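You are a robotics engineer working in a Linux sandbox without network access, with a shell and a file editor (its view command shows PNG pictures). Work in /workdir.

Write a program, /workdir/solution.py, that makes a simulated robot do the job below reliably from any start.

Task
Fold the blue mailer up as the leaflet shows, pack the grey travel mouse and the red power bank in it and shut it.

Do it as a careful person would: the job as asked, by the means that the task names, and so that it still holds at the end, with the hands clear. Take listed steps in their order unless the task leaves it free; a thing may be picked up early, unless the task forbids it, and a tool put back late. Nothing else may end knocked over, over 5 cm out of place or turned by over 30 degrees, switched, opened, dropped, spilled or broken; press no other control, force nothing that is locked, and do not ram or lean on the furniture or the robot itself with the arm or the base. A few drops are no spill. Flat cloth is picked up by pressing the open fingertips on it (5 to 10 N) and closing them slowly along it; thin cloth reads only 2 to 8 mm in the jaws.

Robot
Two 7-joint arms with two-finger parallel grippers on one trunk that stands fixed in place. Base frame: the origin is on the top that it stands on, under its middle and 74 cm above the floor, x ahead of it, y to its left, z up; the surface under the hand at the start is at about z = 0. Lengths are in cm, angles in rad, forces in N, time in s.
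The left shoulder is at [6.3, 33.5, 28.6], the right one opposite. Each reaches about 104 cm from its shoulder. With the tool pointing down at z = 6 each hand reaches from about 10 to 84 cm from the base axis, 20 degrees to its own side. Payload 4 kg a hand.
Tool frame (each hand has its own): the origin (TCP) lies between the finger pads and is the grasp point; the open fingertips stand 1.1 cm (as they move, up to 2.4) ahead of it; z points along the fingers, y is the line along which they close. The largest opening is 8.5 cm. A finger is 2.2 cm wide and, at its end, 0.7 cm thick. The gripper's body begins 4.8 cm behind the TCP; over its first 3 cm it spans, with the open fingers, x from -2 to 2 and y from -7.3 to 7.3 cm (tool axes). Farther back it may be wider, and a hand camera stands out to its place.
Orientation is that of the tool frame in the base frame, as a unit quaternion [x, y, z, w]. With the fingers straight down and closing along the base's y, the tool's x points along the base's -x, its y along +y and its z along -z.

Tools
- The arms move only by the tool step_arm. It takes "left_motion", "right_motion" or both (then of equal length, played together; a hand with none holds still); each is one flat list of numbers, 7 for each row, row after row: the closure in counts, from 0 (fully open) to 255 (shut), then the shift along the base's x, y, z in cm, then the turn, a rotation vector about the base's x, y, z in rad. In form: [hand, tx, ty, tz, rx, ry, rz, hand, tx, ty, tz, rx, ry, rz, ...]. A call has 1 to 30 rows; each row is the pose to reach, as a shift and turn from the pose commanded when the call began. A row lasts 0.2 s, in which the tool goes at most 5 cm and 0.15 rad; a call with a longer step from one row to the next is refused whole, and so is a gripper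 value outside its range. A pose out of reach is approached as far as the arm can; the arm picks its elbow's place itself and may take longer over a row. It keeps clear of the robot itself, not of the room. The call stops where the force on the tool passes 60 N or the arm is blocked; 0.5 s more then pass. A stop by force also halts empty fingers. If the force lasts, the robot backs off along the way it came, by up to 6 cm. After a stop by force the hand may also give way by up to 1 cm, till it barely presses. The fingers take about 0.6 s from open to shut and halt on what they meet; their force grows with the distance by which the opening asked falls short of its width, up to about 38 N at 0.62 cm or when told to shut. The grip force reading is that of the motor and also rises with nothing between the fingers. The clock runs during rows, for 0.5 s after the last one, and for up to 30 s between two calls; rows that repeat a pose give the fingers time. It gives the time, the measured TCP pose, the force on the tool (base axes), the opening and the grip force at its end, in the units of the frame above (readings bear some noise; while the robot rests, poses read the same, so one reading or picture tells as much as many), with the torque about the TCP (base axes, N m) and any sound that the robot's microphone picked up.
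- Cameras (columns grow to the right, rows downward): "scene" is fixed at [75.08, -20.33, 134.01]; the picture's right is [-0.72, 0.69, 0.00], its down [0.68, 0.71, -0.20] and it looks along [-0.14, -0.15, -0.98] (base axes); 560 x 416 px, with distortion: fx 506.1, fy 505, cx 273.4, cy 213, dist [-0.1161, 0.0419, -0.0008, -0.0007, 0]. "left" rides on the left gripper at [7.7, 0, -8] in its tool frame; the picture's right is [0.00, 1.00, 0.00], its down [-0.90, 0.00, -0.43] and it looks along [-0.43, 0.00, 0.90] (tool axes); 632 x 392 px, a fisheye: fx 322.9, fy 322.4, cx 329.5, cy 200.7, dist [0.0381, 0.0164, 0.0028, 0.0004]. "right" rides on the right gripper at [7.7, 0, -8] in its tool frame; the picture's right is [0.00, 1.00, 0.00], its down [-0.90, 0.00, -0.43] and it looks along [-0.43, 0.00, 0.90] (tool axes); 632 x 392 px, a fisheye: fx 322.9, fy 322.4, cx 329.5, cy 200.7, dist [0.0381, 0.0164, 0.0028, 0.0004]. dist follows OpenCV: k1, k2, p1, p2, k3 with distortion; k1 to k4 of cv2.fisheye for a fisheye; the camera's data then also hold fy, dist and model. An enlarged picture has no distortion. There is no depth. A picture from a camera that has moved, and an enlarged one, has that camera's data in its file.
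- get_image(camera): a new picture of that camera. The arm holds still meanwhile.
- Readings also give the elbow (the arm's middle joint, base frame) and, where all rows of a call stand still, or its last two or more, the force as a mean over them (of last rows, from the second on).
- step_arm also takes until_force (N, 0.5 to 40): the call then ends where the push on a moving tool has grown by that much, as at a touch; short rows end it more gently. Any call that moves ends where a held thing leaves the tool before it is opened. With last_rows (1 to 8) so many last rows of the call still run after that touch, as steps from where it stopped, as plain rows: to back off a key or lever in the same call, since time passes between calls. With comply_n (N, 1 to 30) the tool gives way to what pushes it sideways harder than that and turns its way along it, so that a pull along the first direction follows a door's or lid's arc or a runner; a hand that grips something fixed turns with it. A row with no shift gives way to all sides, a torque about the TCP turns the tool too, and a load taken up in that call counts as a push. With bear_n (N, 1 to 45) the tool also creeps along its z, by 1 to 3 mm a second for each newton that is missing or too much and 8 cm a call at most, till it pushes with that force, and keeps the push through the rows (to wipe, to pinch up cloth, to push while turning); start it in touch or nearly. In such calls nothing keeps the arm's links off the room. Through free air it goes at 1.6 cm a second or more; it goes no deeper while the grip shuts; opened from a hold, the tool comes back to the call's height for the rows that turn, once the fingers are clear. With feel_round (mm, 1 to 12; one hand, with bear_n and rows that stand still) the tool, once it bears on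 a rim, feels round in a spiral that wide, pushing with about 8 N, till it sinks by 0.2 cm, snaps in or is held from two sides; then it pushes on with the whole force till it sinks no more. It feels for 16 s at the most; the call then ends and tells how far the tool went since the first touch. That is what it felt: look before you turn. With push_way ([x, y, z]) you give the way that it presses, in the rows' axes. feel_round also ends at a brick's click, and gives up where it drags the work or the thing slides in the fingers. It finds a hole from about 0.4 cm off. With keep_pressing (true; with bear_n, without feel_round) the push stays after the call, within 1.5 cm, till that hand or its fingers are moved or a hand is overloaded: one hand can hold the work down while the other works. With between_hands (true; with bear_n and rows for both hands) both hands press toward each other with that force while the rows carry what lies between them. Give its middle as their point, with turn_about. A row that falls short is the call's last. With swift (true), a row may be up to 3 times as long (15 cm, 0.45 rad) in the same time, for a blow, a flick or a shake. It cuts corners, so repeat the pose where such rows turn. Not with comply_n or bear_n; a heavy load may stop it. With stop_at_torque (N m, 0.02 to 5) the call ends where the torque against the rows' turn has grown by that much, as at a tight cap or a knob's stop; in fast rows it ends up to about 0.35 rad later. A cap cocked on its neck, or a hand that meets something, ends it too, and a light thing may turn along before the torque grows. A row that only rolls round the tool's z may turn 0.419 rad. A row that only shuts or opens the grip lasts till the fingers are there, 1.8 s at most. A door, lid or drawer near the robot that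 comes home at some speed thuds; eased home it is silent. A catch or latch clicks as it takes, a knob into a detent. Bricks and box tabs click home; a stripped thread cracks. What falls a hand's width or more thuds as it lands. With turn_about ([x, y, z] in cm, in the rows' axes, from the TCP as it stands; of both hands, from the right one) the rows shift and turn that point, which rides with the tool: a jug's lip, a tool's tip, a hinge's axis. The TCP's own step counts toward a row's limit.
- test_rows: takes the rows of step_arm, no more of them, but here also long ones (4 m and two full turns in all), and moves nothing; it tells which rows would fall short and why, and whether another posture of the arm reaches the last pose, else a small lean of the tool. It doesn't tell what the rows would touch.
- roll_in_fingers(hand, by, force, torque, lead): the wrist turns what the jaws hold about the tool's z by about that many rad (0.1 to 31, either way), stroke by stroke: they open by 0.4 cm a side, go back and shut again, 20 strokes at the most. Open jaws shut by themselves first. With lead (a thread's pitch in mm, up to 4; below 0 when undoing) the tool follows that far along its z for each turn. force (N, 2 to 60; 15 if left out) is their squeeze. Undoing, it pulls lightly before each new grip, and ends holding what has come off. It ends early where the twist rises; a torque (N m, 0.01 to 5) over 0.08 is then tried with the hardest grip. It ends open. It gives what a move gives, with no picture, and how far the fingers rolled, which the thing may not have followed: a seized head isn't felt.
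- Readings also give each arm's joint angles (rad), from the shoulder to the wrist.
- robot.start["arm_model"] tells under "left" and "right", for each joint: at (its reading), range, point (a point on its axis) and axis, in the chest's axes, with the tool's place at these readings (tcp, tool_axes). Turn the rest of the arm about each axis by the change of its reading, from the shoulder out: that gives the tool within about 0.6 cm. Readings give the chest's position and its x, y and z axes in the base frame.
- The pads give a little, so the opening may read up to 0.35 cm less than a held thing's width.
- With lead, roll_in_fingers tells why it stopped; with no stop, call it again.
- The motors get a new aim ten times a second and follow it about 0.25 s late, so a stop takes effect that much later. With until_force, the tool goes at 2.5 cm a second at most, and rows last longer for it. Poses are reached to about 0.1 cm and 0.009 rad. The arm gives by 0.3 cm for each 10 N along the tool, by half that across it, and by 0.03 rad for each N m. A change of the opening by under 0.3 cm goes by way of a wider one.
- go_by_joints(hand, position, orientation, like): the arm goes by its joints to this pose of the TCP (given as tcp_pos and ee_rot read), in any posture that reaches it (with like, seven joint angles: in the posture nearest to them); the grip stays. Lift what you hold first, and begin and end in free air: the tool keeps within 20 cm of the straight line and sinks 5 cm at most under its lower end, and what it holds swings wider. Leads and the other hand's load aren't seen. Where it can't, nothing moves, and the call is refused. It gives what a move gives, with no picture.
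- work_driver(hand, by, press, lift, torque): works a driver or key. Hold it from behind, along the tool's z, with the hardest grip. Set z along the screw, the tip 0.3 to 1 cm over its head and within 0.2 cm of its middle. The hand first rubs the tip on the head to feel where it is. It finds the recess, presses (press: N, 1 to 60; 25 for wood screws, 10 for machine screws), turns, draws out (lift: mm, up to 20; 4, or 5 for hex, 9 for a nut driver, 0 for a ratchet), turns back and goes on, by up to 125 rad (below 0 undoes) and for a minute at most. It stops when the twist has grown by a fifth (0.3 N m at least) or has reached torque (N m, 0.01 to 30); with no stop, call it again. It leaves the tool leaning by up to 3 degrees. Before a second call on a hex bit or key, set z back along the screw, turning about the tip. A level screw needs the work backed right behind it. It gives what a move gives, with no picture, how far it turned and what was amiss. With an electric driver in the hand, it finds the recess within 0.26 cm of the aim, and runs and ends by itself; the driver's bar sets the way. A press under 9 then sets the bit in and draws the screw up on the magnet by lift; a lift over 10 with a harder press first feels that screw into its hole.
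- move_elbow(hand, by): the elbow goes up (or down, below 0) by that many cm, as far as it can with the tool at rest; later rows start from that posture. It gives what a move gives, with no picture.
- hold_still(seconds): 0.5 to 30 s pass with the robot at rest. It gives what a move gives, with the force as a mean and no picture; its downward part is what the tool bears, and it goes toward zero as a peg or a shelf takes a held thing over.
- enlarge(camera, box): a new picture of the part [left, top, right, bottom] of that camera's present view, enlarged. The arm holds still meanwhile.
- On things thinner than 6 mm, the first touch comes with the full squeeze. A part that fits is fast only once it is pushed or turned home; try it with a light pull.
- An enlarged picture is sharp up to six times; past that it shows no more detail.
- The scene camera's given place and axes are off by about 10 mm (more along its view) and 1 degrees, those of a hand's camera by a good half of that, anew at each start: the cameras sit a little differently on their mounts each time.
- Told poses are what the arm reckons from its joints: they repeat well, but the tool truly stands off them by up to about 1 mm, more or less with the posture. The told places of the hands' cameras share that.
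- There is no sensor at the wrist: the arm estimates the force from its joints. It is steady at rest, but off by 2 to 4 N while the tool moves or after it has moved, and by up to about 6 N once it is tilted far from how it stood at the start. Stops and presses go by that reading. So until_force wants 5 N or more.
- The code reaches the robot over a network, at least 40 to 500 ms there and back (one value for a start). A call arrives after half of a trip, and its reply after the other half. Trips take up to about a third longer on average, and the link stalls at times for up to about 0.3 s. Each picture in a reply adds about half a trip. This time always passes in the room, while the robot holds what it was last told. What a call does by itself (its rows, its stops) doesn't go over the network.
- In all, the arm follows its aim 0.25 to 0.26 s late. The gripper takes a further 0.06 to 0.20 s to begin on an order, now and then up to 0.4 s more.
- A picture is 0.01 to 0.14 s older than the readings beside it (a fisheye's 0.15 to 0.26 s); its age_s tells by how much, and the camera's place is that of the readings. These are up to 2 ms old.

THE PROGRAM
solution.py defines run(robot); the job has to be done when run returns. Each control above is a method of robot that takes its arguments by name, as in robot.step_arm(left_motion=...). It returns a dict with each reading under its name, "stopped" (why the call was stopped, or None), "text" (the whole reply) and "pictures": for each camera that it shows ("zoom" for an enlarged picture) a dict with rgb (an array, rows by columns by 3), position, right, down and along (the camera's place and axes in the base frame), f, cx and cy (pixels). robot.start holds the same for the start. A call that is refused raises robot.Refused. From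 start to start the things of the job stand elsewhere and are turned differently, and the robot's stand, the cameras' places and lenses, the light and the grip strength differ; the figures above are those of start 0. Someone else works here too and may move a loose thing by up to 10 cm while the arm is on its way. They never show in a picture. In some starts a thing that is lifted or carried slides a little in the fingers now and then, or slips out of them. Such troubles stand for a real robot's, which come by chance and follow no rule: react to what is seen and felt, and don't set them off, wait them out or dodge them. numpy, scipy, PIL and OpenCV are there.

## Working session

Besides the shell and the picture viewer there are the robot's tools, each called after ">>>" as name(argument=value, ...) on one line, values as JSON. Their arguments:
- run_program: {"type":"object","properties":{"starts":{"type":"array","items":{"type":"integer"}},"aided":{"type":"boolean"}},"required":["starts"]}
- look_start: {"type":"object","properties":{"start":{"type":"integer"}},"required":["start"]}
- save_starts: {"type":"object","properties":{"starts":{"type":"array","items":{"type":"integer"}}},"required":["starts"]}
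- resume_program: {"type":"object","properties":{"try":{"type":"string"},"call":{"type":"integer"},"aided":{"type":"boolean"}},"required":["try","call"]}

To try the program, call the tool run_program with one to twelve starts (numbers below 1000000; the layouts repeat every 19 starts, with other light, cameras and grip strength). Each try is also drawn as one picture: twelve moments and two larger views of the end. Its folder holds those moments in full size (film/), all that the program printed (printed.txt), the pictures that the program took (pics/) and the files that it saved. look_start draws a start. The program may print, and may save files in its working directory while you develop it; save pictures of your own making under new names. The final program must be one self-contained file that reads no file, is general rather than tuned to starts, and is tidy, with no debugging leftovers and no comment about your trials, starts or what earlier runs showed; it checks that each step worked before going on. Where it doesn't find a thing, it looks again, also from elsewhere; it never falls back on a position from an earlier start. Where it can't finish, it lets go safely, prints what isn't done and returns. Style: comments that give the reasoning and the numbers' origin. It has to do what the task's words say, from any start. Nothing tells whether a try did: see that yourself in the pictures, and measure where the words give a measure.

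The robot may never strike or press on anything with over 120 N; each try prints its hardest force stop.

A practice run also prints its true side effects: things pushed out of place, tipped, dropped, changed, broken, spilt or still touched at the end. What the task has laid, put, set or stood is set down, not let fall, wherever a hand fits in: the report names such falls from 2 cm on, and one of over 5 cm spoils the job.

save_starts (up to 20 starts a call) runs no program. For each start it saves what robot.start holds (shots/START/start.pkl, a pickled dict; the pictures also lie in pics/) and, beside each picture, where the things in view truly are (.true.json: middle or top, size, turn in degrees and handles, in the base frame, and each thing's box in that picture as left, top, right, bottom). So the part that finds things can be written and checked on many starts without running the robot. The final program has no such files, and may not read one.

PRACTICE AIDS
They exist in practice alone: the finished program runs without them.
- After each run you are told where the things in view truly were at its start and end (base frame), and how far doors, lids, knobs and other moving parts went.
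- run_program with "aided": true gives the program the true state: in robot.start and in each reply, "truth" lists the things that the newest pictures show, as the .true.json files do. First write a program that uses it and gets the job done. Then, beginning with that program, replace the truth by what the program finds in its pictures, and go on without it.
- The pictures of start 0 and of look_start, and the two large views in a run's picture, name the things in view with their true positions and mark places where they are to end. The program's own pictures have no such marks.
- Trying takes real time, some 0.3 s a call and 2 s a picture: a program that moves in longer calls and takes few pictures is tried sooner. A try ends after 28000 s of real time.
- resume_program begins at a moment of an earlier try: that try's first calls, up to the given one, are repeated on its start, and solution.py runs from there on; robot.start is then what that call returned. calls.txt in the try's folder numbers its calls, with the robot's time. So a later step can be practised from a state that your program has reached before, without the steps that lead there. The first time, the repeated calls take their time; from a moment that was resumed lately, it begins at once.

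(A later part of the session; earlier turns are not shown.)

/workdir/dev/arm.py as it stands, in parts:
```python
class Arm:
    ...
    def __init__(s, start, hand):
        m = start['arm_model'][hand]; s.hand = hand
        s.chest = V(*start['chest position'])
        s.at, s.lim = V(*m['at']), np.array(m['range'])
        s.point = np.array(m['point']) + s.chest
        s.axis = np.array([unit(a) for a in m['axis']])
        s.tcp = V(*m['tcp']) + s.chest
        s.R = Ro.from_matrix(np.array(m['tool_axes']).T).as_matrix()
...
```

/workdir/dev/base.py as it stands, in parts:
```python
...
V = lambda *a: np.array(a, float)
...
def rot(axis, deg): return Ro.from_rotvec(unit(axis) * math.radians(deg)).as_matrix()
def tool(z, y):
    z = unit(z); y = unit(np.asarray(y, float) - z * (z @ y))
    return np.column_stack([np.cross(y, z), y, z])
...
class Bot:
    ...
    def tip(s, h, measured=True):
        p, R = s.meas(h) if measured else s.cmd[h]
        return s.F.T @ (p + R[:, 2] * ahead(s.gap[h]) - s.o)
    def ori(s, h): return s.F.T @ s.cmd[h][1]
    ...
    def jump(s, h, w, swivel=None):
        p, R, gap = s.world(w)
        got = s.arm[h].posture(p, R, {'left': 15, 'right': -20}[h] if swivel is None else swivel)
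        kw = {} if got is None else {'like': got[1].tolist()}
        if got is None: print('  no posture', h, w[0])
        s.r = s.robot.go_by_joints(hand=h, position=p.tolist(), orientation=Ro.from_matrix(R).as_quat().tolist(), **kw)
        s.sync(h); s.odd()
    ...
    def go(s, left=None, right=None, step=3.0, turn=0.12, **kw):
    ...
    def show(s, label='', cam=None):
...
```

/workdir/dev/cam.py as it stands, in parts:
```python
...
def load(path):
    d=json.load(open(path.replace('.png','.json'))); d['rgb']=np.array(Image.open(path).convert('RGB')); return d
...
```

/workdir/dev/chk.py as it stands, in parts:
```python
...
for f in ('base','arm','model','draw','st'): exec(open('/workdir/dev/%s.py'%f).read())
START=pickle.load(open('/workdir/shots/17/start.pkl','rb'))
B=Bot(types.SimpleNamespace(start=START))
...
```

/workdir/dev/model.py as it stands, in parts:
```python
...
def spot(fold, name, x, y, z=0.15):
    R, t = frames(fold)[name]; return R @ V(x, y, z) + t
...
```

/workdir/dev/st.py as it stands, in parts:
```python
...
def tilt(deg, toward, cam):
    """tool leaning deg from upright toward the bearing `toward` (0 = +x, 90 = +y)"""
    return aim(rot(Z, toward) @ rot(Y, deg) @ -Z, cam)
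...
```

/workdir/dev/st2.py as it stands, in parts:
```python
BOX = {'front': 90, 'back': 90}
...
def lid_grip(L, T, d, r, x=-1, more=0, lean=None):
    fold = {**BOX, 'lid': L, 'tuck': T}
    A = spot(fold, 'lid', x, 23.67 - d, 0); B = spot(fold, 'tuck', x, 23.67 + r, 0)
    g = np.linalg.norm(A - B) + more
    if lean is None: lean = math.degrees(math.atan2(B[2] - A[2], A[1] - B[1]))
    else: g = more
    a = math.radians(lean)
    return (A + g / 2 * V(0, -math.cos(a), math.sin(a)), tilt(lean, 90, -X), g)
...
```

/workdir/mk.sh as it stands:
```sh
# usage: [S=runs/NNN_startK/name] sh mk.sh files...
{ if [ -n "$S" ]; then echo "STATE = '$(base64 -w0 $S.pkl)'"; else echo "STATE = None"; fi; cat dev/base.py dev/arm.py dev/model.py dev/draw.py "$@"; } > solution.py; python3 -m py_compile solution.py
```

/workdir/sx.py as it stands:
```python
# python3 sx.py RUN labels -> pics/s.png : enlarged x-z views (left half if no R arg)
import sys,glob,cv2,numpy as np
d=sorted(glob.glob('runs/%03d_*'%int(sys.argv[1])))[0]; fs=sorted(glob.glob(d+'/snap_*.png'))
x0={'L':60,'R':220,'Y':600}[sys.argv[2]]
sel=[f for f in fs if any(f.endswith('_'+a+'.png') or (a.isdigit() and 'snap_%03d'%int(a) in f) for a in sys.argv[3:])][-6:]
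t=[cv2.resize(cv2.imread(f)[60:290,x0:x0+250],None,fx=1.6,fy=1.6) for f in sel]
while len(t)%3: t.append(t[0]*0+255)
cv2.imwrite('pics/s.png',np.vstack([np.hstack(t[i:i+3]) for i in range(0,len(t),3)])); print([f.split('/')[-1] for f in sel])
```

>>> resume_program(try="045_start17", call=135, aided=true)

```text
start 17: the program ran to its end; ended at 401 s after 35 calls; force stops 0; side effects: lost box front is still touched; lost box lid is still touched; lost box flap is still touched; picture: runs/046_start17/film.png
truly, at the start (base frame, cm): blue mailer middle [49.7, -31.3, 0.2], turned 147.0 degrees; grey travel mouse middle [61.4, -70.6, 1.1], turned 25.0 degrees; blue mailer inside top [49.4, -31.7, 0.3], turned 147.0 degrees; red power bank middle [27.0, -33.6, 0.9], turned 0.0 degrees; leaflet middle [36.2, -74.2, 13.3], turned 137.0 degrees; blue mailer right front ear middle [44.3, -17.3, 0.2], turned to -0.0 degrees (shut 90.0, open 0.0); blue mailer left lid wing middle [49.2, -52.5, 0.2], turned to 0.0 degrees (shut 90.0, open 0.0); blue mailer front wall middle [54.6, -23.8, 0.2], turned to 0.0 degrees (shut 90.0, open 0.0); blue mailer tuck flap middle [35.3, -53.6, 0.2], turned to -0.0 degrees (shut 90.0, open 0.0); blue mailer lid middle [39.9, -46.4, 0.2], turned to -0.0 degrees (shut 90.0, open 0.0); blue mailer left back ear middle [55.0, -45.4, 0.2], turned to 0.0 degrees (shut 90.0, open 0.0); blue mailer right outer wall middle [38.7, -24.3, 0.2], turned to -0.0 degrees (shut 90.0, open 0.0); blue mailer right wall top middle [35.8, -22.4, 0.2], turned to 0.0 degrees (shut 90.0, open 0.0); blue mailer right inner wall middle [32.9, -20.6, 0.2], turned to 0.0 degrees (shut 90.0, open 0.0); blue mailer back wall middle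 [44.8, -39.0, 0.2], turned to -0.0 degrees (shut 90.0, open 0.0); blue mailer left front ear middle [64.7, -30.4, 0.2], turned to -0.0 degrees (shut 90.0, open 0.0)
truly, at the end (base frame, cm): blue mailer middle [54.4, -22.8, 4.0], turned 93.0 degrees; grey travel mouse middle [61.4, -70.6, 1.1], turned 25.0 degrees; blue mailer inside top [54.0, -22.8, 3.9], turned 93.0 degrees; red power bank middle [16.4, -31.9, 0.9], turned 20.0 degrees; blue mailer lid middle [46.8, -23.1, 9.8], turned to 64.5 degrees (shut 90.0, open 0.0); blue mailer tuck flap middle [51.1, -22.9, 14.4], turned to 93.1 degrees (shut 90.0, open 0.0); blue mailer right lid wing middle [48.7, -14.4, 9.2], turned to 92.3 degrees (shut 90.0, open 0.0); blue mailer right wall top middle [49.7, -13.5, 8.8], turned to 81.7 degrees (shut 90.0, open 0.0); blue mailer right back ear middle [49.0, -13.5, 4.1], turned to 89.9 degrees (shut 90.0, open 0.0); blue mailer front wall middle [56.7, -22.7, 10.3], turned to 90.4 degrees (shut 90.0, open 0.0); blue mailer right outer wall middle [51.8, -13.0, 6.4], turned to 89.6 degrees (shut 90.0, open 0.0); blue mailer right inner wall middle [51.7, -13.7, 6.5], turned to 97.6 degrees (shut 90.0, open 0.0); blue mailer back wall middle [47.6, -23.1, 2.2], turned to 83.2 degrees (shut 90.0, open 0.0); blue mailer left lid wing middle [49.5, -31.6, 9.2], turned to 91.8 degrees (shut 90.0, open 0.0); blue mailer right front ear middle [54.3, -13.2, 8.4], turned to 89.5 degrees (shut 90.0, open 0.0); blue mailer left wall top middle [50.6, -32.5, 8.8], turned to 84.4 degrees (shut 90.0, open 0.0)
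truly, parts that move: blue mailer right front ear turns from 90 (shut) to 0 (open) degrees: -0 at the start, -0 to 90 on the way, 89.5 at the end; blue mailer left lid wing turns from 90 (shut) to 0 (open) degrees: 0 at the start, 0 to 172 on the way, 91.8 at the end; blue mailer front wall turns from 90 (shut) to 0 (open) degrees: 0 at the start, 0 to 91.2 on the way, 90.4 at the end; blue mailer tuck flap turns from 90 (shut) to 0 (open) degrees: -0 at the start, -1.3 to 117.1 on the way, 93.1 at the end; blue mailer lid turns from 90 (shut) to 0 (open) degrees: -0 at the start, -4.7 to 64.5 on the way, 64.5 at the end; blue mailer left back ear turns from 90 (shut) to 0 (open) degrees: 0 at the start, 0 to 89.9 on the way, 89.5 at the end; blue mailer right outer wall turns from 90 (shut) to 0 (open) degrees: -0 at the start, -0 to 90.4 on the way, 89.6 at the end; blue mailer right wall top turns from 90 (shut) to 0 (open) degrees: 0 at the start, 0 to 99.1 on the way, 81.7 at the end
resumed:  |M 0.0,0.1,0.2 y+0 t0
beside:  |M 0.0,0.1,0.2 y+0 t0 |L 18.9,5.8,22.4 F0,-4,1 g4.0 s-17 q135,-103,99,175
pinch: l=2 |M 0.0,0.1,0.2 y+0 t0 |L 5.1,5.9,20.5 F-1,-4,0 g0.3 s-11 q124,-125,88,167
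turned: l=-5 rlw=-5 tf=114 |M -0.2,-0.6,0.2 y-2 t0 |L 5.1,4.1,17.1 F3,4,4 g0.3 s3 q108,-109,89,65 |R -9.6,-0.3,2.9 F-4,-6,8 g1.0 s7 q110,-15,36,16
rel: l=-2 rlw=-1 tf=58 |M 0.1,0.1,0.2 y+0 t0 |L 18.9,2.1,20.5 F-3,-4,-0 g3.0 s-11 q120,-95,96,116 |R -9.4,-0.0,2.9 F1,-1,10 g1.0 s7 q112,-14,35,16
wing165: l=1 rlw=167 tf=41 |M -0.1,-0.2,0.3 y-1 t1 |L 5.3,5.5,11.6 F3,-4,0 g1.1 s92 q120,-38,-29,133 |R -9.7,-0.2,2.9 F-2,-3,8 g1.0 s7 q112,-14,34,16
flat: rlw=172 |M -0.1,-0.2,0.3 y+0 t1 |L 5.1,5.8,11.7 F7,-4,1 g0.8 s93 q120,-38,-30,133
eased: rlw=93 |M 0.1,0.1,0.2 y+0 t0 |L 10.0,4.0,11.6 F-2,-5,1 g4.2 s89 q122,-42,-24,137 |R -9.4,-0.0,2.9 F0,0,6 g1.0 s7 q112,-14,34,16
rel: tf=45 |M 0.1,0.1,0.2 y+0 t0 |L 21.1,3.9,16.1 F-0,-4,-2 g5.2 s74 q130,-50,-7,139
hold:  |M 0.0,0.0,0.2 y+0 t0 |L 9.5,-2.5,3.0 F-1,-3,5 g1.0 s58 q33,-140,-94,123 |R -19.2,-6.1,14.0 F0,0,0 g2.5 s8 q95,-10,56,24
  >> right hand out of reach, approached as far as the arm can: row 1
  elbow raised -30 -27
wing165: llw=163 |M 0.2,-0.1,0.2 y+0 t1 |L 9.7,-2.6,2.9 F2,-4,6 g1.0 s58 q33,-140,-94,123 |R -5.2,5.4,11.6 F-4,1,-1 g1.3 s-16 q109,-40,70,156
flat: llw=172 l=-1 |M 0.1,-0.0,0.3 y+0 t1 |R -5.0,5.7,11.7 F-4,2,-1 g0.8 s-16 q110,-41,69,156
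eased: llw=92 |M 0.0,0.0,0.2 y+0 t0 |R -9.9,4.0,11.6 F-1,2,-1 g4.3 s-14 q101,-37,77,154
rel: l=1 |M 0.0,0.1,0.2 y+0 t0 |R -21.1,3.9,16.1 F-0,3,-1 g5.2 s-12 q84,-31,95,148
MARK wings 159 t372
top held:  |M 0.0,0.0,0.2 y+0 t0 |L 10.3,-0.1,6.2 F1,-3,9 g6.1 s36 q94,-148,-29,25
  >> right hand out of reach, approached as far as the arm can: row 1
  elbow raised -26 -22
astride:  |M 0.0,0.0,0.2 y+0 t0 |R -1.0,3.4,16.6 F0,-1,2 g8.4 s-11 q134,56,25,-166
lid42: bw=91 l=18 tf=38 |M -1.0,-3.1,0.2 y+12 t0 |L 10.5,-0.1,5.5 F2,-3,1 g6.0 s35 q94,-148,-29,25 |R -0.6,-3.3,15.3 F-4,5,28 g8.7 s-19 q123,58,30,-161
v48: l=-1 tf=100 |M -0.9,-6.5,0.5 y+2 t3 |R -0.9,-2.8,12.5 F1,1,4 g6.1 s-29 q111,43,47,-143
v58: l=1 tf=115 |M -1.0,-6.9,0.2 y+2 t0 |R -0.9,-2.3,11.3 F-2,2,33 g6.2 s-39 q89,33,73,-130
v72: l=13 tf=117 |M -1.0,-6.9,0.2 y+2 t0 |R -0.8,-3.5,10.3 F-3,0,46 g6.3 s-42 q82,32,80,-128
TIPPED lid86
halted
```

```bash
cd /workdir; sed -i 's/cv2.imread(f)\[60:290,x0:x0+250\],None,fx=1.6,fy=1.6/cv2.imread(f)[0:290,x0:x0+250],None,fx=1.4,fy=1.4/' sx.py; python3 sx.py 46 Y astride lid42 v48
```

```text
['snap_089_astride.png', 'snap_090_lid42.png', 'snap_091_v48.png']
```

View /workdir/pics/s.png

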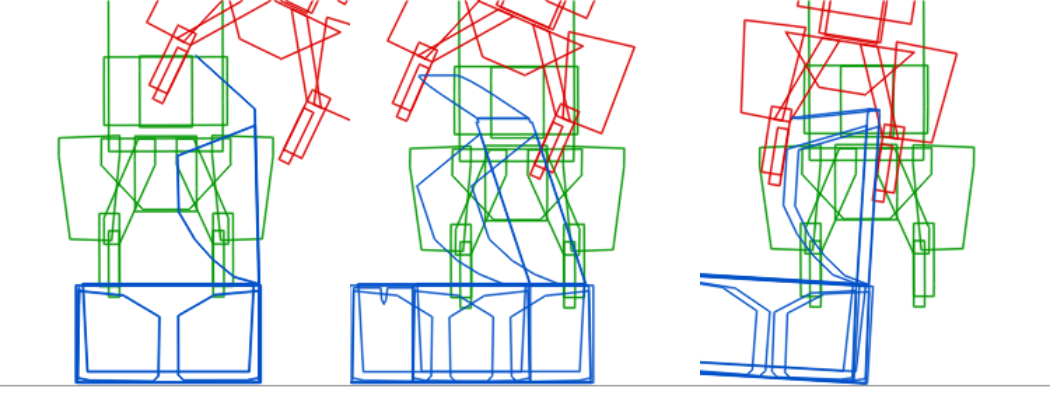

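```bash
cd /workdir
cat >> dev/st2.py <<'EOF'
def tuck_at(L, T, r, x=0, gap=None):
    fold = {**BOX, 'lid': L, 'tuck': T}; B = spot(fold, 'tuck', x, 23.67 + r, 0)
    if L + T < 90: B = B + Y * 0.7
    H = spot(fold, 'lid', x, 23.67, 0)
    g = gap or float(np.clip(H[1] + (H[2] - B[2]) * math.tan(math.radians(L)) - B[1], 5.0, 8.0))
    return (B + Y * g / 2, tilt(0, 0, -X), g)
def st_close(b):
    R = tilt(60, 12, Y)
    b.go(left=[((20, 0, 16), R, 0), ((18, 14, 12), R, 0), ((-1.5, 10, 4.5), R, 0), ((-1.5, 7.2, 4.5), R, 0)]); b.show('stop')
    p, R, g = tuck_at(0, 45, 3.3, gap=6.5)
    b.go(right=[((-20, 2, 26), R, g), (p + 4 * Z, R, g), (p + 0.5 * Z, R, g)]); b.show('above')
    for part in (((0, 50), (0, 65), (5, 75)), ((20, 80), (35, 88))):
        b.go(right=[tuck_at(*a, 3.3, gap=6.5) for a in part], step=0.7); b.show('v%d' % part[-1][0])
    for part in (((48, 100, 3.3), (58, 113, 3.2)), ((65, 110, 2.9), (72, 106, 2.4))):
        b.go(right=[tuck_at(*a) for a in part], step=0.5); b.show('v%d' % part[-1][0])
    b.go(right=[lid_grip(L, 0, 5.5, 0, x=0, more=7.5, lean=0) for L in (73, 80, 86)], step=0.5); b.show('lid86')
    b.go(right=[lid_grip(94, 0, 5.5, 0, x=0, more=7.5, lean=0)], step=0.3); b.show('lid92')
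    p, R, g = lid_grip(90, 0, 5.5, 0, x=0, more=7.5, lean=0)
    b.go(right=[(p + 6 * Z, R, g)], step=1); b.show('off', 'scene')
EOF
cat > dev/e.py <<'EOF'
def main(b):
    b.show('resumed')
    st_close(b)
EOF
S=runs/046_start17/wings sh mk.sh dev/st.py dev/st2.py dev/e.py
```

```text
(no output)
```

>>> resume_program(try="046_start17", call=159, aided=true)

```text
start 17: the program ran to its end; ended at 408 s after 13 calls; force stops 0; side effects: lost box flap is still touched; picture: runs/047_start17/film.png
truly, at the start (base frame, cm): blue mailer middle [49.7, -31.3, 0.2], turned 147.0 degrees; grey travel mouse middle [61.4, -70.6, 1.1], turned 25.0 degrees; blue mailer inside top [49.4, -31.7, 0.3], turned 147.0 degrees; red power bank middle [27.0, -33.6, 0.9], turned 0.0 degrees; leaflet middle [36.2, -74.2, 13.3], turned 137.0 degrees; blue mailer right front ear middle [44.3, -17.3, 0.2], turned to -0.0 degrees (shut 90.0, open 0.0); blue mailer left lid wing middle [49.2, -52.5, 0.2], turned to 0.0 degrees (shut 90.0, open 0.0); blue mailer front wall middle [54.6, -23.8, 0.2], turned to 0.0 degrees (shut 90.0, open 0.0); blue mailer tuck flap middle [35.3, -53.6, 0.2], turned to -0.0 degrees (shut 90.0, open 0.0); blue mailer lid middle [39.9, -46.4, 0.2], turned to -0.0 degrees (shut 90.0, open 0.0); blue mailer left back ear middle [55.0, -45.4, 0.2], turned to 0.0 degrees (shut 90.0, open 0.0); blue mailer right outer wall middle [38.7, -24.3, 0.2], turned to -0.0 degrees (shut 90.0, open 0.0); blue mailer right wall top middle [35.8, -22.4, 0.2], turned to 0.0 degrees (shut 90.0, open 0.0); blue mailer right inner wall middle [32.9, -20.6, 0.2], turned to 0.0 degrees (shut 90.0, open 0.0); blue mailer back wall middle [44.8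, -39.0, 0.2], turned to -0.0 degrees (shut 90.0, open 0.0); blue mailer left front ear middle [64.7, -30.4, 0.2], turned to -0.0 degrees (shut 90.0, open 0.0)
truly, at the end (base frame, cm): blue mailer middle [45.7, -22.1, 0.2], turned 91.0 degrees; grey travel mouse middle [61.4, -70.6, 1.1], turned 25.0 degrees; blue mailer inside top [45.3, -22.1, 0.3], turned 91.0 degrees; red power bank middle [16.4, -31.9, 0.9], turned 20.0 degrees; blue mailer tuck flap middle [51.6, -22.0, 12.9], turned to 52.1 degrees (shut 90.0, open 0.0); blue mailer lid middle [44.4, -22.2, 10.0], turned to 50.2 degrees (shut 90.0, open 0.0); blue mailer right lid wing middle [45.7, -13.5, 8.3], turned to 92.4 degrees (shut 90.0, open 0.0); blue mailer left lid wing middle [46.1, -30.7, 8.3], turned to 91.9 degrees (shut 90.0, open 0.0); blue mailer front wall middle [51.5, -22.0, 3.3], turned to 90.9 degrees (shut 90.0, open 0.0); blue mailer right wall top middle [45.5, -12.6, 6.5], turned to 81.7 degrees (shut 90.0, open 0.0); blue mailer left wall top middle [45.9, -31.6, 6.5], turned to 84.5 degrees (shut 90.0, open 0.0); blue mailer back wall middle [39.8, -22.3, 3.3], turned to 91.2 degrees (shut 90.0, open 0.0); blue mailer right inner wall middle [45.5, -13.0, 3.5], turned to 97.6 degrees (shut 90.0, open 0.0); blue mailer left inner wall middle [45.9, -31.3, 3.4], turned to 94.9 degrees (shut 90.0, open 0.0); blue mailer right outer wall middle [45.5, -12.3, 3.3], turned to 89.6 degrees (shut 90.0, open 0.0); blue mailer left outer wall middle [45.9, -32.0, 3.3], turned to 89.6 degrees (shut 90.0, open 0.0)
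truly, parts that move: blue mailer right front ear turns from 90 (shut) to 0 (open) degrees: -0 at the start, -0 to -0 on the way, -0 at the end; blue mailer left lid wing turns from 90 (shut) to 0 (open) degrees: 0 at the start, 0 to 172 on the way, 91.9 at the end; blue mailer front wall turns from 90 (shut) to 0 (open) degrees: 0 at the start, 0 to 91.1 on the way, 90.9 at the end; blue mailer tuck flap turns from 90 (shut) to 0 (open) degrees: -0 at the start, -1.3 to 114.5 on the way, 52.1 at the end; blue mailer lid turns from 90 (shut) to 0 (open) degrees: -0 at the start, -4.7 to 86.3 on the way, 50.2 at the end; blue mailer left back ear turns from 90 (shut) to 0 (open) degrees: 0 at the start, 0 to 89.9 on the way, 89.5 at the end; blue mailer right outer wall turns from 90 (shut) to 0 (open) degrees: -0 at the start, -0 to 90.3 on the way, 89.6 at the end; blue mailer right wall top turns from 90 (shut) to 0 (open) degrees: 0 at the start, 0 to 81.7 on the way, 81.7 at the end
resumed:  |M 0.0,0.0,0.2 y+0 t0 |L 20.1,-6.2,14.0 F1,-3,1 g3.0 s57 q42,-142,-101,126
  >> left hand out of reach, approached as far as the arm can: row 1 (row 1: joint 4, 5 at its end (1 is at the shoulder); short by 3.1 cm and 0.0 rad)
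stop:  |M 0.0,0.0,0.2 y+0 t0 |L 18.3,11.0,12.8 F0,-6,2 g0.0 s53 q145,-175,38,-18
  >> right hand out of reach, approached as far as the arm can: row 1
  elbow raised -26 -23
above:  |M 0.0,0.0,0.2 y+0 t0 |R -0.0,7.6,20.8 F0,0,2 g6.5 s3 q113,-3,59,-104
v5: l=6 tf=70 |M -0.0,-0.1,0.2 y+0 t0 |R -0.0,5.6,18.6 F0,3,1 g6.5 s5 q112,-5,55,-101
v35: bw=91 l=36 tf=83 |M -0.0,-0.2,0.2 y+0 t0 |R -0.0,-0.4,14.2 F0,0,4 g6.5 s8 q106,-10,51,-95
v58: l=63 tf=71 |M -0.1,1.9,0.2 y+0 t0 |R 0.0,-1.6,9.4 F1,-0,4 g6.0 s9 q107,-12,45,-92
v72: l=75 tf=59 |M -0.1,2.2,0.2 y+0 t0 |R -0.0,-1.3,7.6 F1,-0,5 g8.1 s8 q109,-14,41,-91
lid86: l=83 |M -0.0,-0.2,0.2 y+0 t0 |R -0.0,-3.8,7.1 F1,2,4 g7.5 s9 q104,-14,43,-91
lid92: l=86 tf=50 |M -0.0,-0.2,0.2 y+0 t0 |R -0.0,-3.8,6.6 F1,4,12 g7.6 s9 q104,-14,43,-90
off: l=50 tf=52 |M -0.0,-0.2,0.2 y+0 t0 |R -0.0,-3.8,12.6 F0,1,-0 g7.5 s9 q101,-12,51,-92
```

```bash
cd /workdir; python3 - <<'EOF'
s=open('dev/st2.py').read()
s=s.replace("b.go(left=[((20, 0, 16), R, 0), ((18, 14, 12), R, 0), ((-1.5, 10, 4.5), R, 0), ((-1.5, 7.2, 4.5), R, 0)])","p = b.tip('left'); b.go(left=[(p + 16 * Z, b.ori('left'), 0)]); b.jump('left', ((12, 6, 32), R, 0)); b.go(left=[((10, 13, 25), R, 0), ((-1.5, 11, 4.5), R, 0), ((-1.5, 7.2, 4.5), R, 0)])")
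open('dev/st2.py','w').write(s)
import pickle,numpy as np
d=pickle.load(open('shots/17/start.pkl','rb')); print(np.degrees(d['arm_model']['left']['range']).round())
EOF
S=runs/046_start17/wings sh mk.sh dev/st.py dev/st2.py dev/e.py
```

```text
[[-175.  175.]
 [-126.  126.]
 [-175.  175.]
 [   2.  145.]
 [-175.  175.]
 [-117.  117.]
 [-175.  175.]]
```

>>> resume_program(try="046_start17", call=159, aided=true)

```text
start 17: the program ran to its end; ended at 421 s after 14 calls; force stops 0; side effects: lost box flap is still touched; picture: runs/048_start17/film.png
truly, at the start (base frame, cm): blue mailer middle [49.7, -31.3, 0.2], turned 147.0 degrees; grey travel mouse middle [61.4, -70.6, 1.1], turned 25.0 degrees; blue mailer inside top [49.4, -31.7, 0.3], turned 147.0 degrees; red power bank middle [27.0, -33.6, 0.9], turned 0.0 degrees; leaflet middle [36.2, -74.2, 13.3], turned 137.0 degrees; blue mailer right front ear middle [44.3, -17.3, 0.2], turned to -0.0 degrees (shut 90.0, open 0.0); blue mailer left lid wing middle [49.2, -52.5, 0.2], turned to 0.0 degrees (shut 90.0, open 0.0); blue mailer front wall middle [54.6, -23.8, 0.2], turned to 0.0 degrees (shut 90.0, open 0.0); blue mailer tuck flap middle [35.3, -53.6, 0.2], turned to -0.0 degrees (shut 90.0, open 0.0); blue mailer lid middle [39.9, -46.4, 0.2], turned to -0.0 degrees (shut 90.0, open 0.0); blue mailer left back ear middle [55.0, -45.4, 0.2], turned to 0.0 degrees (shut 90.0, open 0.0); blue mailer right outer wall middle [38.7, -24.3, 0.2], turned to -0.0 degrees (shut 90.0, open 0.0); blue mailer right wall top middle [35.8, -22.4, 0.2], turned to 0.0 degrees (shut 90.0, open 0.0); blue mailer right inner wall middle [32.9, -20.6, 0.2], turned to 0.0 degrees (shut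 90.0, open 0.0); blue mailer back wall middle [44.8, -39.0, 0.2], turned to -0.0 degrees (shut 90.0, open 0.0); blue mailer left front ear middle [64.7, -30.4, 0.2], turned to -0.0 degrees (shut 90.0, open 0.0)
truly, at the end (base frame, cm): blue mailer middle [45.9, -21.4, 0.2], turned 90.0 degrees; grey travel mouse middle [61.4, -70.6, 1.1], turned 25.0 degrees; blue mailer inside top [45.5, -21.4, 0.3], turned 90.0 degrees; red power bank middle [16.4, -31.9, 0.9], turned 20.0 degrees; blue mailer tuck flap middle [51.9, -21.5, 12.9], turned to 51.7 degrees (shut 90.0, open 0.0); blue mailer back wall middle [40.1, -21.4, 3.3], turned to 91.2 degrees (shut 90.0, open 0.0); blue mailer lid middle [44.7, -21.4, 10.0], turned to 50.6 degrees (shut 90.0, open 0.0); blue mailer left lid wing middle [46.1, -30.1, 8.2], turned to 91.8 degrees (shut 90.0, open 0.0); blue mailer front wall middle [51.8, -21.5, 3.3], turned to 90.9 degrees (shut 90.0, open 0.0); blue mailer right lid wing middle [46.2, -12.8, 8.2], turned to 92.3 degrees (shut 90.0, open 0.0); blue mailer left inner wall middle [45.9, -30.6, 3.4], turned to 94.9 degrees (shut 90.0, open 0.0); blue mailer left wall top middle [45.9, -31.0, 6.5], turned to 84.5 degrees (shut 90.0, open 0.0); blue mailer right inner wall middle [46.0, -12.3, 3.5], turned to 97.6 degrees (shut 90.0, open 0.0); blue mailer right wall top middle [46.0, -11.9, 6.5], turned to 81.6 degrees (shut 90.0, open 0.0); blue mailer left outer wall middle [45.8, -31.3, 3.3], turned to 89.6 degrees (shut 90.0, open 0.0); blue mailer right outer wall middle [46.0, -11.6, 3.3], turned to 89.6 degrees (shut 90.0, open 0.0)
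truly, parts that move: blue mailer right front ear turns from 90 (shut) to 0 (open) degrees: -0 at the start, -0 to -0 on the way, -0 at the end; blue mailer left lid wing turns from 90 (shut) to 0 (open) degrees: 0 at the start, 0 to 91.9 on the way, 91.8 at the end; blue mailer front wall turns from 90 (shut) to 0 (open) degrees: 0 at the start, 0 to 90.9 on the way, 90.9 at the end; blue mailer tuck flap turns from 90 (shut) to 0 (open) degrees: -0 at the start, -0 to 95.7 on the way, 51.7 at the end; blue mailer lid turns from 90 (shut) to 0 (open) degrees: -0 at the start, -0 to 86.2 on the way, 50.6 at the end; blue mailer left back ear turns from 90 (shut) to 0 (open) degrees: 0 at the start, 0 to 0 on the way, 0 at the end; blue mailer right outer wall turns from 90 (shut) to 0 (open) degrees: -0 at the start, -0 to 89.6 on the way, 89.6 at the end; blue mailer right wall top turns from 90 (shut) to 0 (open) degrees: 0 at the start, 0 to 81.6 on the way, 81.6 at the end
resumed:  |M 0.0,0.0,0.2 y+0 t0 |L 20.1,-6.2,14.0 F1,-3,1 g3.0 s57 q42,-142,-101,126
  >> left hand out of reach, approached as far as the arm can: row 5 (row 5: joint 6 at its end (1 is at the shoulder); short by 1.7 cm and 0.0 rad)
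stop:  |M -0.0,-1.3,0.2 y-6 t0 |L -1.5,7.2,4.6 F0,-3,-1 g0.0 s13 q117,27,-48,104
  >> right hand out of reach, approached as far as the arm can: row 1
  elbow raised -26 -23
above:  |M -0.0,-1.3,0.2 y-6 t0 |R -0.0,7.6,20.8 F0,0,2 g6.5 s3 q113,-3,59,-104
v5: l=6 tf=63 |M -0.0,-1.4,0.2 y-6 t0 |R 0.0,5.6,18.6 F0,2,4 g6.5 s5 q112,-5,55,-102
v35: bw=91 l=39 tf=84 |M 0.6,-0.9,0.2 y-5 t0 |R 0.1,-0.4,14.4 F0,1,5 g6.5 s8 q106,-10,51,-95
v58: l=63 tf=96 |M 0.7,0.4,0.2 y-3 t0 |L -1.5,7.5,4.6 F-0,-1,0 g0.0 s13 q117,28,-48,104 |R 0.1,-1.8,9.5 F1,-4,4 g6.0 s9 q107,-12,44,-92
v72: l=73 tf=85 |M 0.7,0.4,0.2 y-3 t0 |R 0.0,-1.5,7.7 F1,-4,4 g8.1 s8 q109,-14,40,-91
lid86: l=82 tf=59 |M 0.7,-0.5,0.2 y-1 t0 |L -1.5,7.3,4.5 F-0,-3,1 g0.0 s13 q117,27,-49,104 |R -0.0,-3.9,7.1 F1,1,5 g7.5 s9 q104,-14,43,-91
lid92: l=86 tf=50 |M 0.7,-0.5,0.2 y-1 t0 |R -0.0,-3.8,6.6 F-1,4,14 g7.6 s9 q104,-14,43,-90
off: l=51 |M 0.7,-0.4,0.2 y-1 t0 |R -0.0,-3.8,12.6 F0,0,0 g7.5 s9 q101,-12,51,-92
```

```bash
cd /workdir
cat >> dev/st2.py <<'EOF'
def tuck_at(L, T, r, lean=0, gap=6.5, dy=0):
    fold = {**BOX, 'lid': L, 'tuck': T}; B = spot(fold, 'tuck', 0, 23.67 + r, 0) + Y * (dy + (0.7 if L + T < 90 else 0))
    R = tilt(lean, -90, -X); a = math.radians(lean)
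    return (B + V(0, math.cos(a), math.sin(a)) * gap / 2, R, gap)
def st_close(b):
    z = V(-.54, -.54, -.64); R = tool(z, V(.64, 0, -.54))
    if R[1, 0] < 0: R = R @ rot(Z, 180)
    p = b.tip('left'); b.go(left=[(p + 16 * Z, b.ori('left'), 5)]); b.jump('left', ((12, 6, 32), R, 5)); b.go(left=[((10, 14, 25), R, 5), ((0, 11, 3.6), R, 5), ((0, 7.2, 3.6), R, 5)]); b.show('stop')
    p, R, g = tuck_at(0, 45, 3.5)
    b.go(right=[((-20, 2, 26), R, g), (p + 4 * Z, R, g), (p + 0.5 * Z, R, g)])
    b.go(right=[tuck_at(*a, 3.5) for a in ((0, 50), (0, 65), (5, 75), (20, 82), (33, 92))], step=0.7); b.show('v33')
    for part in (((43, 105, 3.5, 5, 6, .3), (52, 122, 3.5, 10, 5.5, .7)), ((60, 118, 3.5, 10, 5.5, .7), (67, 113, 3.5, 10, 5.5, .7))):
        b.go(right=[tuck_at(*a) for a in part], step=0.5); b.show('v%d' % part[-1][0])
    b.go(right=[lid_grip(L, 0, d, 0, x=0, more=g, lean=l) for L, d, g, l in ((70, 5, 5.2, -8), (73, 5, 6.5, 0), (80, 5, 7, 0), (86, 5, 7, 0))], step=0.5); b.show('lid86')
    b.go(right=[lid_grip(96, 0, 5, 0, x=0, more=7, lean=0)], step=0.3); b.show('lid92')
    p, R, g = lid_grip(90, 0, 5, 0, x=0, more=7, lean=0)
    b.go(right=[(p + 6 * Z, R, g)], step=1); b.show('off', 'scene')
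EOF
S=runs/046_start17/wings sh mk.sh dev/st.py dev/st2.py dev/e.py
```

```text
(no output)
```

>>> resume_program(try="046_start17", call=159, aided=true)

```text
start 17: the program ran to its end; ended at 411 s after 9 calls; force stops 1, the hardest at 60 N; side effects: lost box lid is still touched; lost box flap is still touched; picture: runs/049_start17/film.png
truly, at the start (base frame, cm): blue mailer middle [49.7, -31.3, 0.2], turned 147.0 degrees; grey travel mouse middle [61.4, -70.6, 1.1], turned 25.0 degrees; blue mailer inside top [49.4, -31.7, 0.3], turned 147.0 degrees; red power bank middle [27.0, -33.6, 0.9], turned 0.0 degrees; leaflet middle [36.2, -74.2, 13.3], turned 137.0 degrees; blue mailer right front ear middle [44.3, -17.3, 0.2], turned to -0.0 degrees (shut 90.0, open 0.0); blue mailer left lid wing middle [49.2, -52.5, 0.2], turned to 0.0 degrees (shut 90.0, open 0.0); blue mailer front wall middle [54.6, -23.8, 0.2], turned to 0.0 degrees (shut 90.0, open 0.0); blue mailer tuck flap middle [35.3, -53.6, 0.2], turned to -0.0 degrees (shut 90.0, open 0.0); blue mailer lid middle [39.9, -46.4, 0.2], turned to -0.0 degrees (shut 90.0, open 0.0); blue mailer left back ear middle [55.0, -45.4, 0.2], turned to 0.0 degrees (shut 90.0, open 0.0); blue mailer right outer wall middle [38.7, -24.3, 0.2], turned to -0.0 degrees (shut 90.0, open 0.0); blue mailer right wall top middle [35.8, -22.4, 0.2], turned to 0.0 degrees (shut 90.0, open 0.0); blue mailer right inner wall middle [32.9, -20.6, 0.2], turned to 0.0 degrees (shut 90.0, open 0.0); blue mailer back wall middle [44.8, -39.0, 0.2], turned to -0.0 degrees (shut 90.0, open 0.0); blue mailer left front ear middle [64.7, -30.4, 0.2], turned to -0.0 degrees (shut 90.0, open 0.0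)
truly, at the end (base frame, cm): blue mailer middle [48.9, -22.1, 0.2], turned 91.0 degrees; grey travel mouse middle [61.4, -70.6, 1.1], turned 25.0 degrees; red power bank middle [16.4, -31.9, 0.9], turned 20.0 degrees; blue mailer lid middle [45.0, -22.1, 11.9], turned to 17.9 degrees (shut 90.0, open 0.0); blue mailer tuck flap middle [49.3, -22.0, 15.9], turned to 100.7 degrees (shut 90.0, open 0.0); blue mailer back wall middle [43.1, -22.1, 3.3], turned to 91.2 degrees (shut 90.0, open 0.0); blue mailer right lid wing middle [47.1, -13.5, 11.2], turned to 92.4 degrees (shut 90.0, open 0.0); blue mailer left lid wing middle [47.4, -30.7, 11.2], turned to 91.9 degrees (shut 90.0, open 0.0); blue mailer right wall top middle [48.8, -12.5, 6.5], turned to 81.7 degrees (shut 90.0, open 0.0); blue mailer left wall top middle [49.1, -31.6, 6.5], turned to 84.5 degrees (shut 90.0, open 0.0); blue mailer front wall middle [54.8, -22.0, 3.3], turned to 90.9 degrees (shut 90.0, open 0.0); blue mailer right inner wall middle [48.8, -12.9, 3.5], turned to 97.6 degrees (shut 90.0, open 0.0); blue mailer left inner wall middle [49.0, -31.2, 3.4], turned to 94.9 degrees (shut 90.0, open 0.0); blue mailer right outer wall middle [48.8, -12.2, 3.3], turned to 89.6 degrees (shut 90.0, open 0.0); blue mailer left outer wall middle [49.1, -31.9, 3.3], turned to 89.6 degrees (shut 90.0, open 0.0); dishcloth middle [15.9, 5.5, 1.6], its own corners [[14.9, -0.7, 0.2], [6.7, 1.9, 0.1], [20.9, 16.9, 0.1], [30.6, 0.1, 0.1]], 33% lying open
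truly, parts that move: blue mailer right front ear turns from 90 (shut) to 0 (open) degrees: -0 at the start, -0 to -0 on the way, -0 at the end; blue mailer left lid wing turns from 90 (shut) to 0 (open) degrees: 0 at the start, 0 to 91.9 on the way, 91.9 at the end; blue mailer front wall turns from 90 (shut) to 0 (open) degrees: 0 at the start, 0 to 90.9 on the way, 90.9 at the end; blue mailer tuck flap turns from 90 (shut) to 0 (open) degrees: -0 at the start, -0 to 100.7 on the way, 100.7 at the end; blue mailer lid turns from 90 (shut) to 0 (open) degrees: -0 at the start, -0 to 18 on the way, 17.9 at the end; blue mailer left back ear turns from 90 (shut) to 0 (open) degrees: 0 at the start, 0 to 0 on the way, 0 at the end; blue mailer right outer wall turns from 90 (shut) to 0 (open) degrees: -0 at the start, -0 to 89.6 on the way, 89.6 at the end; blue mailer right wall top turns from 90 (shut) to 0 (open) degrees: 0 at the start, 0 to 81.7 on the way, 81.7 at the end
resumed:  |M 0.0,0.0,0.2 y+0 t0 |L 20.1,-6.2,14.0 F1,-3,1 g3.0 s57 q42,-142,-101,126
  >> left hand out of reach, approached as far as the arm can: row 5 (row 5: joint 6 at its end (1 is at the shoulder); short by 1.4 cm and 0.0 rad)
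stop:  |M 0.0,0.0,0.2 y+0 t0 |L -0.1,7.2,3.6 F0,-2,-2 g5.0 s37 q114,136,60,-12
  >> right hand out of reach, approached as far as the arm can: row 1
  elbow raised -26 -22
v33: bw=91 l=5 tf=59 |M -0.0,-1.9,0.2 y+0 t0 |R 0.0,-0.0,14.1 F1,2,2 g6.5 s7 q107,-9,51,-95
v52: l=9 tf=66 |M 0.1,-2.8,0.2 y+0 t0 |R 0.1,-0.7,12.7 F0,-0,44 g6.5 s9 q94,-12,66,-92
  STOP stopped in row 7 (right hand): the force on the tool passed its limit at 60 N (the readings are from after the
halted
```

```bash
cd /workdir; python3 - <<'EOF'
s=open('dev/st2.py').read()
s=s.replace("""    b.go(right=[tuck_at(*a, 3.5) for a in ((0, 50), (0, 65), (5, 75), (20, 82), (33, 92))], step=0.7); b.show('v33')
""","""    for a in ((0, 50), (0, 65), (5, 75), (12, 78), (20, 82), (33, 92)):
        b.go(right=[tuck_at(*a, 2.8)], step=0.7); b.show('v%d' % a[0])
""").replace("p, R, g = tuck_at(0, 45, 3.5)","p, R, g = tuck_at(0, 45, 2.8)").replace("(43, 105, 3.5, 5, 6, .3), (52, 122, 3.5, 10, 5.5, .7)), ((60, 118, 3.5, 10, 5.5, .7), (67, 113, 3.5, 10, 5.5, .7))","(43, 105, 2.9, 5, 6, .3), (52, 122, 3, 10, 5.5, .7)), ((60, 118, 3, 10, 5.5, .7), (67, 113, 3, 10, 5.5, .7))")
open('dev/st2.py','w').write(s)
EOF
S=runs/046_start17/wings sh mk.sh dev/st.py dev/st2.py dev/e.py
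```

```text
(no output)
```

>>> resume_program(try="046_start17", call=159, aided=true)

```text
start 17: the program ran to its end; ended at 421 s after 18 calls; force stops 0; side effects: none; picture: runs/050_start17/film.png
truly, at the start (base frame, cm): blue mailer middle [49.7, -31.3, 0.2], turned 147.0 degrees; grey travel mouse middle [61.4, -70.6, 1.1], turned 25.0 degrees; blue mailer inside top [49.4, -31.7, 0.3], turned 147.0 degrees; red power bank middle [27.0, -33.6, 0.9], turned 0.0 degrees; leaflet middle [36.2, -74.2, 13.3], turned 137.0 degrees; blue mailer right front ear middle [44.3, -17.3, 0.2], turned to -0.0 degrees (shut 90.0, open 0.0); blue mailer left lid wing middle [49.2, -52.5, 0.2], turned to 0.0 degrees (shut 90.0, open 0.0); blue mailer front wall middle [54.6, -23.8, 0.2], turned to 0.0 degrees (shut 90.0, open 0.0); blue mailer tuck flap middle [35.3, -53.6, 0.2], turned to -0.0 degrees (shut 90.0, open 0.0); blue mailer lid middle [39.9, -46.4, 0.2], turned to -0.0 degrees (shut 90.0, open 0.0); blue mailer left back ear middle [55.0, -45.4, 0.2], turned to 0.0 degrees (shut 90.0, open 0.0); blue mailer right outer wall middle [38.7, -24.3, 0.2], turned to -0.0 degrees (shut 90.0, open 0.0); blue mailer right wall top middle [35.8, -22.4, 0.2], turned to 0.0 degrees (shut 90.0, open 0.0); blue mailer right inner wall middle [32.9, -20.6, 0.2], turned to 0.0 degrees (shut 90.0, open 0.0); blue mailer back wall middle [44.8, -39.0, 0.2], turned to -0.0 degrees (shut 90.0, open 0.0); blue mailer left front ear middle [64.7, -30.4, 0.2], turned to -0.0 degrees (shut 90.0, open 0.0)
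truly, at the end (base frame, cm): blue mailer middle [46.2, -22.1, 0.2], turned 91.0 degrees; grey travel mouse middle [61.4, -70.6, 1.1], turned 25.0 degrees; blue mailer inside top [45.8, -22.1, 0.3], turned 91.0 degrees; red power bank middle [16.4, -31.9, 0.9], turned 20.0 degrees; blue mailer back wall middle [40.4, -22.2, 3.3], turned to 91.2 degrees (shut 90.0, open 0.0); blue mailer lid middle [46.2, -22.1, 6.2], turned to 91.1 degrees (shut 90.0, open 0.0); blue mailer front wall middle [52.2, -22.0, 3.3], turned to 89.1 degrees (shut 90.0, open 0.0); blue mailer tuck flap middle [51.9, -22.0, 3.2], turned to 88.5 degrees (shut 90.0, open 0.0); blue mailer right lid wing middle [46.0, -13.5, 3.9], turned to 92.4 degrees (shut 90.0, open 0.0); blue mailer right inner wall middle [46.1, -13.0, 3.5], turned to 97.6 degrees (shut 90.0, open 0.0); blue mailer right wall top middle [46.1, -12.6, 6.5], turned to 81.7 degrees (shut 90.0, open 0.0); blue mailer right outer wall middle [46.1, -12.2, 3.3], turned to 89.6 degrees (shut 90.0, open 0.0); blue mailer left wall top middle [46.4, -31.6, 6.5], turned to 84.4 degrees (shut 90.0, open 0.0); blue mailer left lid wing middle [46.3, -30.7, 3.9], turned to 91.9 degrees (shut 90.0, open 0.0); blue mailer left inner wall middle [46.4, -31.2, 3.4], turned to 94.9 degrees (shut 90.0, open 0.0); blue mailer left outer wall middle [46.4, -31.9, 3.3], turned to 89.6 degrees (shut 90.0, open 0.0)
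truly, parts that move: blue mailer right front ear turns from 90 (shut) to 0 (open) degrees: -0 at the start, -0 to -0 on the way, -0 at the end; blue mailer left lid wing turns from 90 (shut) to 0 (open) degrees: 0 at the start, 0 to 91.9 on the way, 91.9 at the end; blue mailer front wall turns from 90 (shut) to 0 (open) degrees: 0 at the start, 0 to 90.9 on the way, 89.1 at the end; blue mailer tuck flap turns from 90 (shut) to 0 (open) degrees: -0 at the start, -0 to 114.9 on the way, 88.5 at the end; blue mailer lid turns from 90 (shut) to 0 (open) degrees: -0 at the start, -0 to 91.1 on the way, 91.1 at the end; blue mailer left back ear turns from 90 (shut) to 0 (open) degrees: 0 at the start, 0 to 0 on the way, 0 at the end; blue mailer right outer wall turns from 90 (shut) to 0 (open) degrees: -0 at the start, -0 to 89.6 on the way, 89.6 at the end; blue mailer right wall top turns from 90 (shut) to 0 (open) degrees: 0 at the start, 0 to 81.7 on the way, 81.7 at the end
resumed:  |M 0.0,0.0,0.2 y+0 t0 |L 20.1,-6.2,14.0 F1,-3,1 g3.0 s57 q42,-142,-101,126
  >> left hand out of reach, approached as far as the arm can: row 5 (row 5: joint 6 at its end (1 is at the shoulder); short by 1.4 cm and 0.0 rad)
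stop:  |M 0.0,0.0,0.2 y+0 t0 |L -0.1,7.2,3.6 F0,-2,-2 g5.0 s37 q114,136,60,-12
  >> right hand out of reach, approached as far as the arm can: row 1
  elbow raised -26 -22
v0:  |M 0.0,0.0,0.2 y+0 t0 |R 0.0,7.8,19.8 F1,0,1 g6.5 s4 q114,-4,57,-103
v0: tf=57 |M 0.0,0.0,0.2 y+0 t0 |R -0.0,7.4,19.2 F1,1,2 g6.5 s4 q114,-4,55,-103
v5: l=7 tf=68 |M -0.0,-0.1,0.2 y+0 t0 |R 0.0,6.1,18.5 F0,1,2 g6.5 s5 q113,-5,55,-101
v12: bw=91 l=12 tf=72 |M -0.0,-0.8,0.2 y+0 t0 |R -0.0,3.9,17.9 F0,1,5 g6.5 s6 q110,-6,54,-99
v20: l=19 tf=79 |M -0.0,-0.8,0.2 y+0 t0 |R 0.0,2.4,16.9 F-2,1,4 g6.5 s6 q109,-7,54,-98
v33: l=32 tf=92 |M 0.1,-0.8,0.2 y+0 t0 |R 0.0,0.4,14.8 F0,-0,6 g6.5 s7 q107,-9,51,-96
v52: l=50 tf=115 |M 0.0,0.5,0.2 y-1 t0 |R -0.0,-0.6,11.3 F1,-3,6 g5.6 s9 q98,-12,60,-93
v67: l=61 tf=110 |M 0.0,0.4,0.2 y-1 t0 |R 0.0,-1.6,8.7 F0,-2,8 g5.7 s9 q96,-13,59,-91
lid86: l=80 tf=98 |M -0.0,-0.7,0.2 y+0 t0 |R 0.0,-4.1,7.2 F3,1,7 g7.1 s9 q103,-13,44,-91
lid92: l=91 tf=88 |M -0.0,-0.8,0.2 y+0 t0 |R 0.0,-4.1,6.2 F-0,2,10 g7.2 s9 q104,-14,42,-91
off:  |M -0.0,-0.7,0.2 y+0 t0 |R -0.0,-4.1,12.5 F0,0,0 g7.1 s9 q100,-11,52,-93
```

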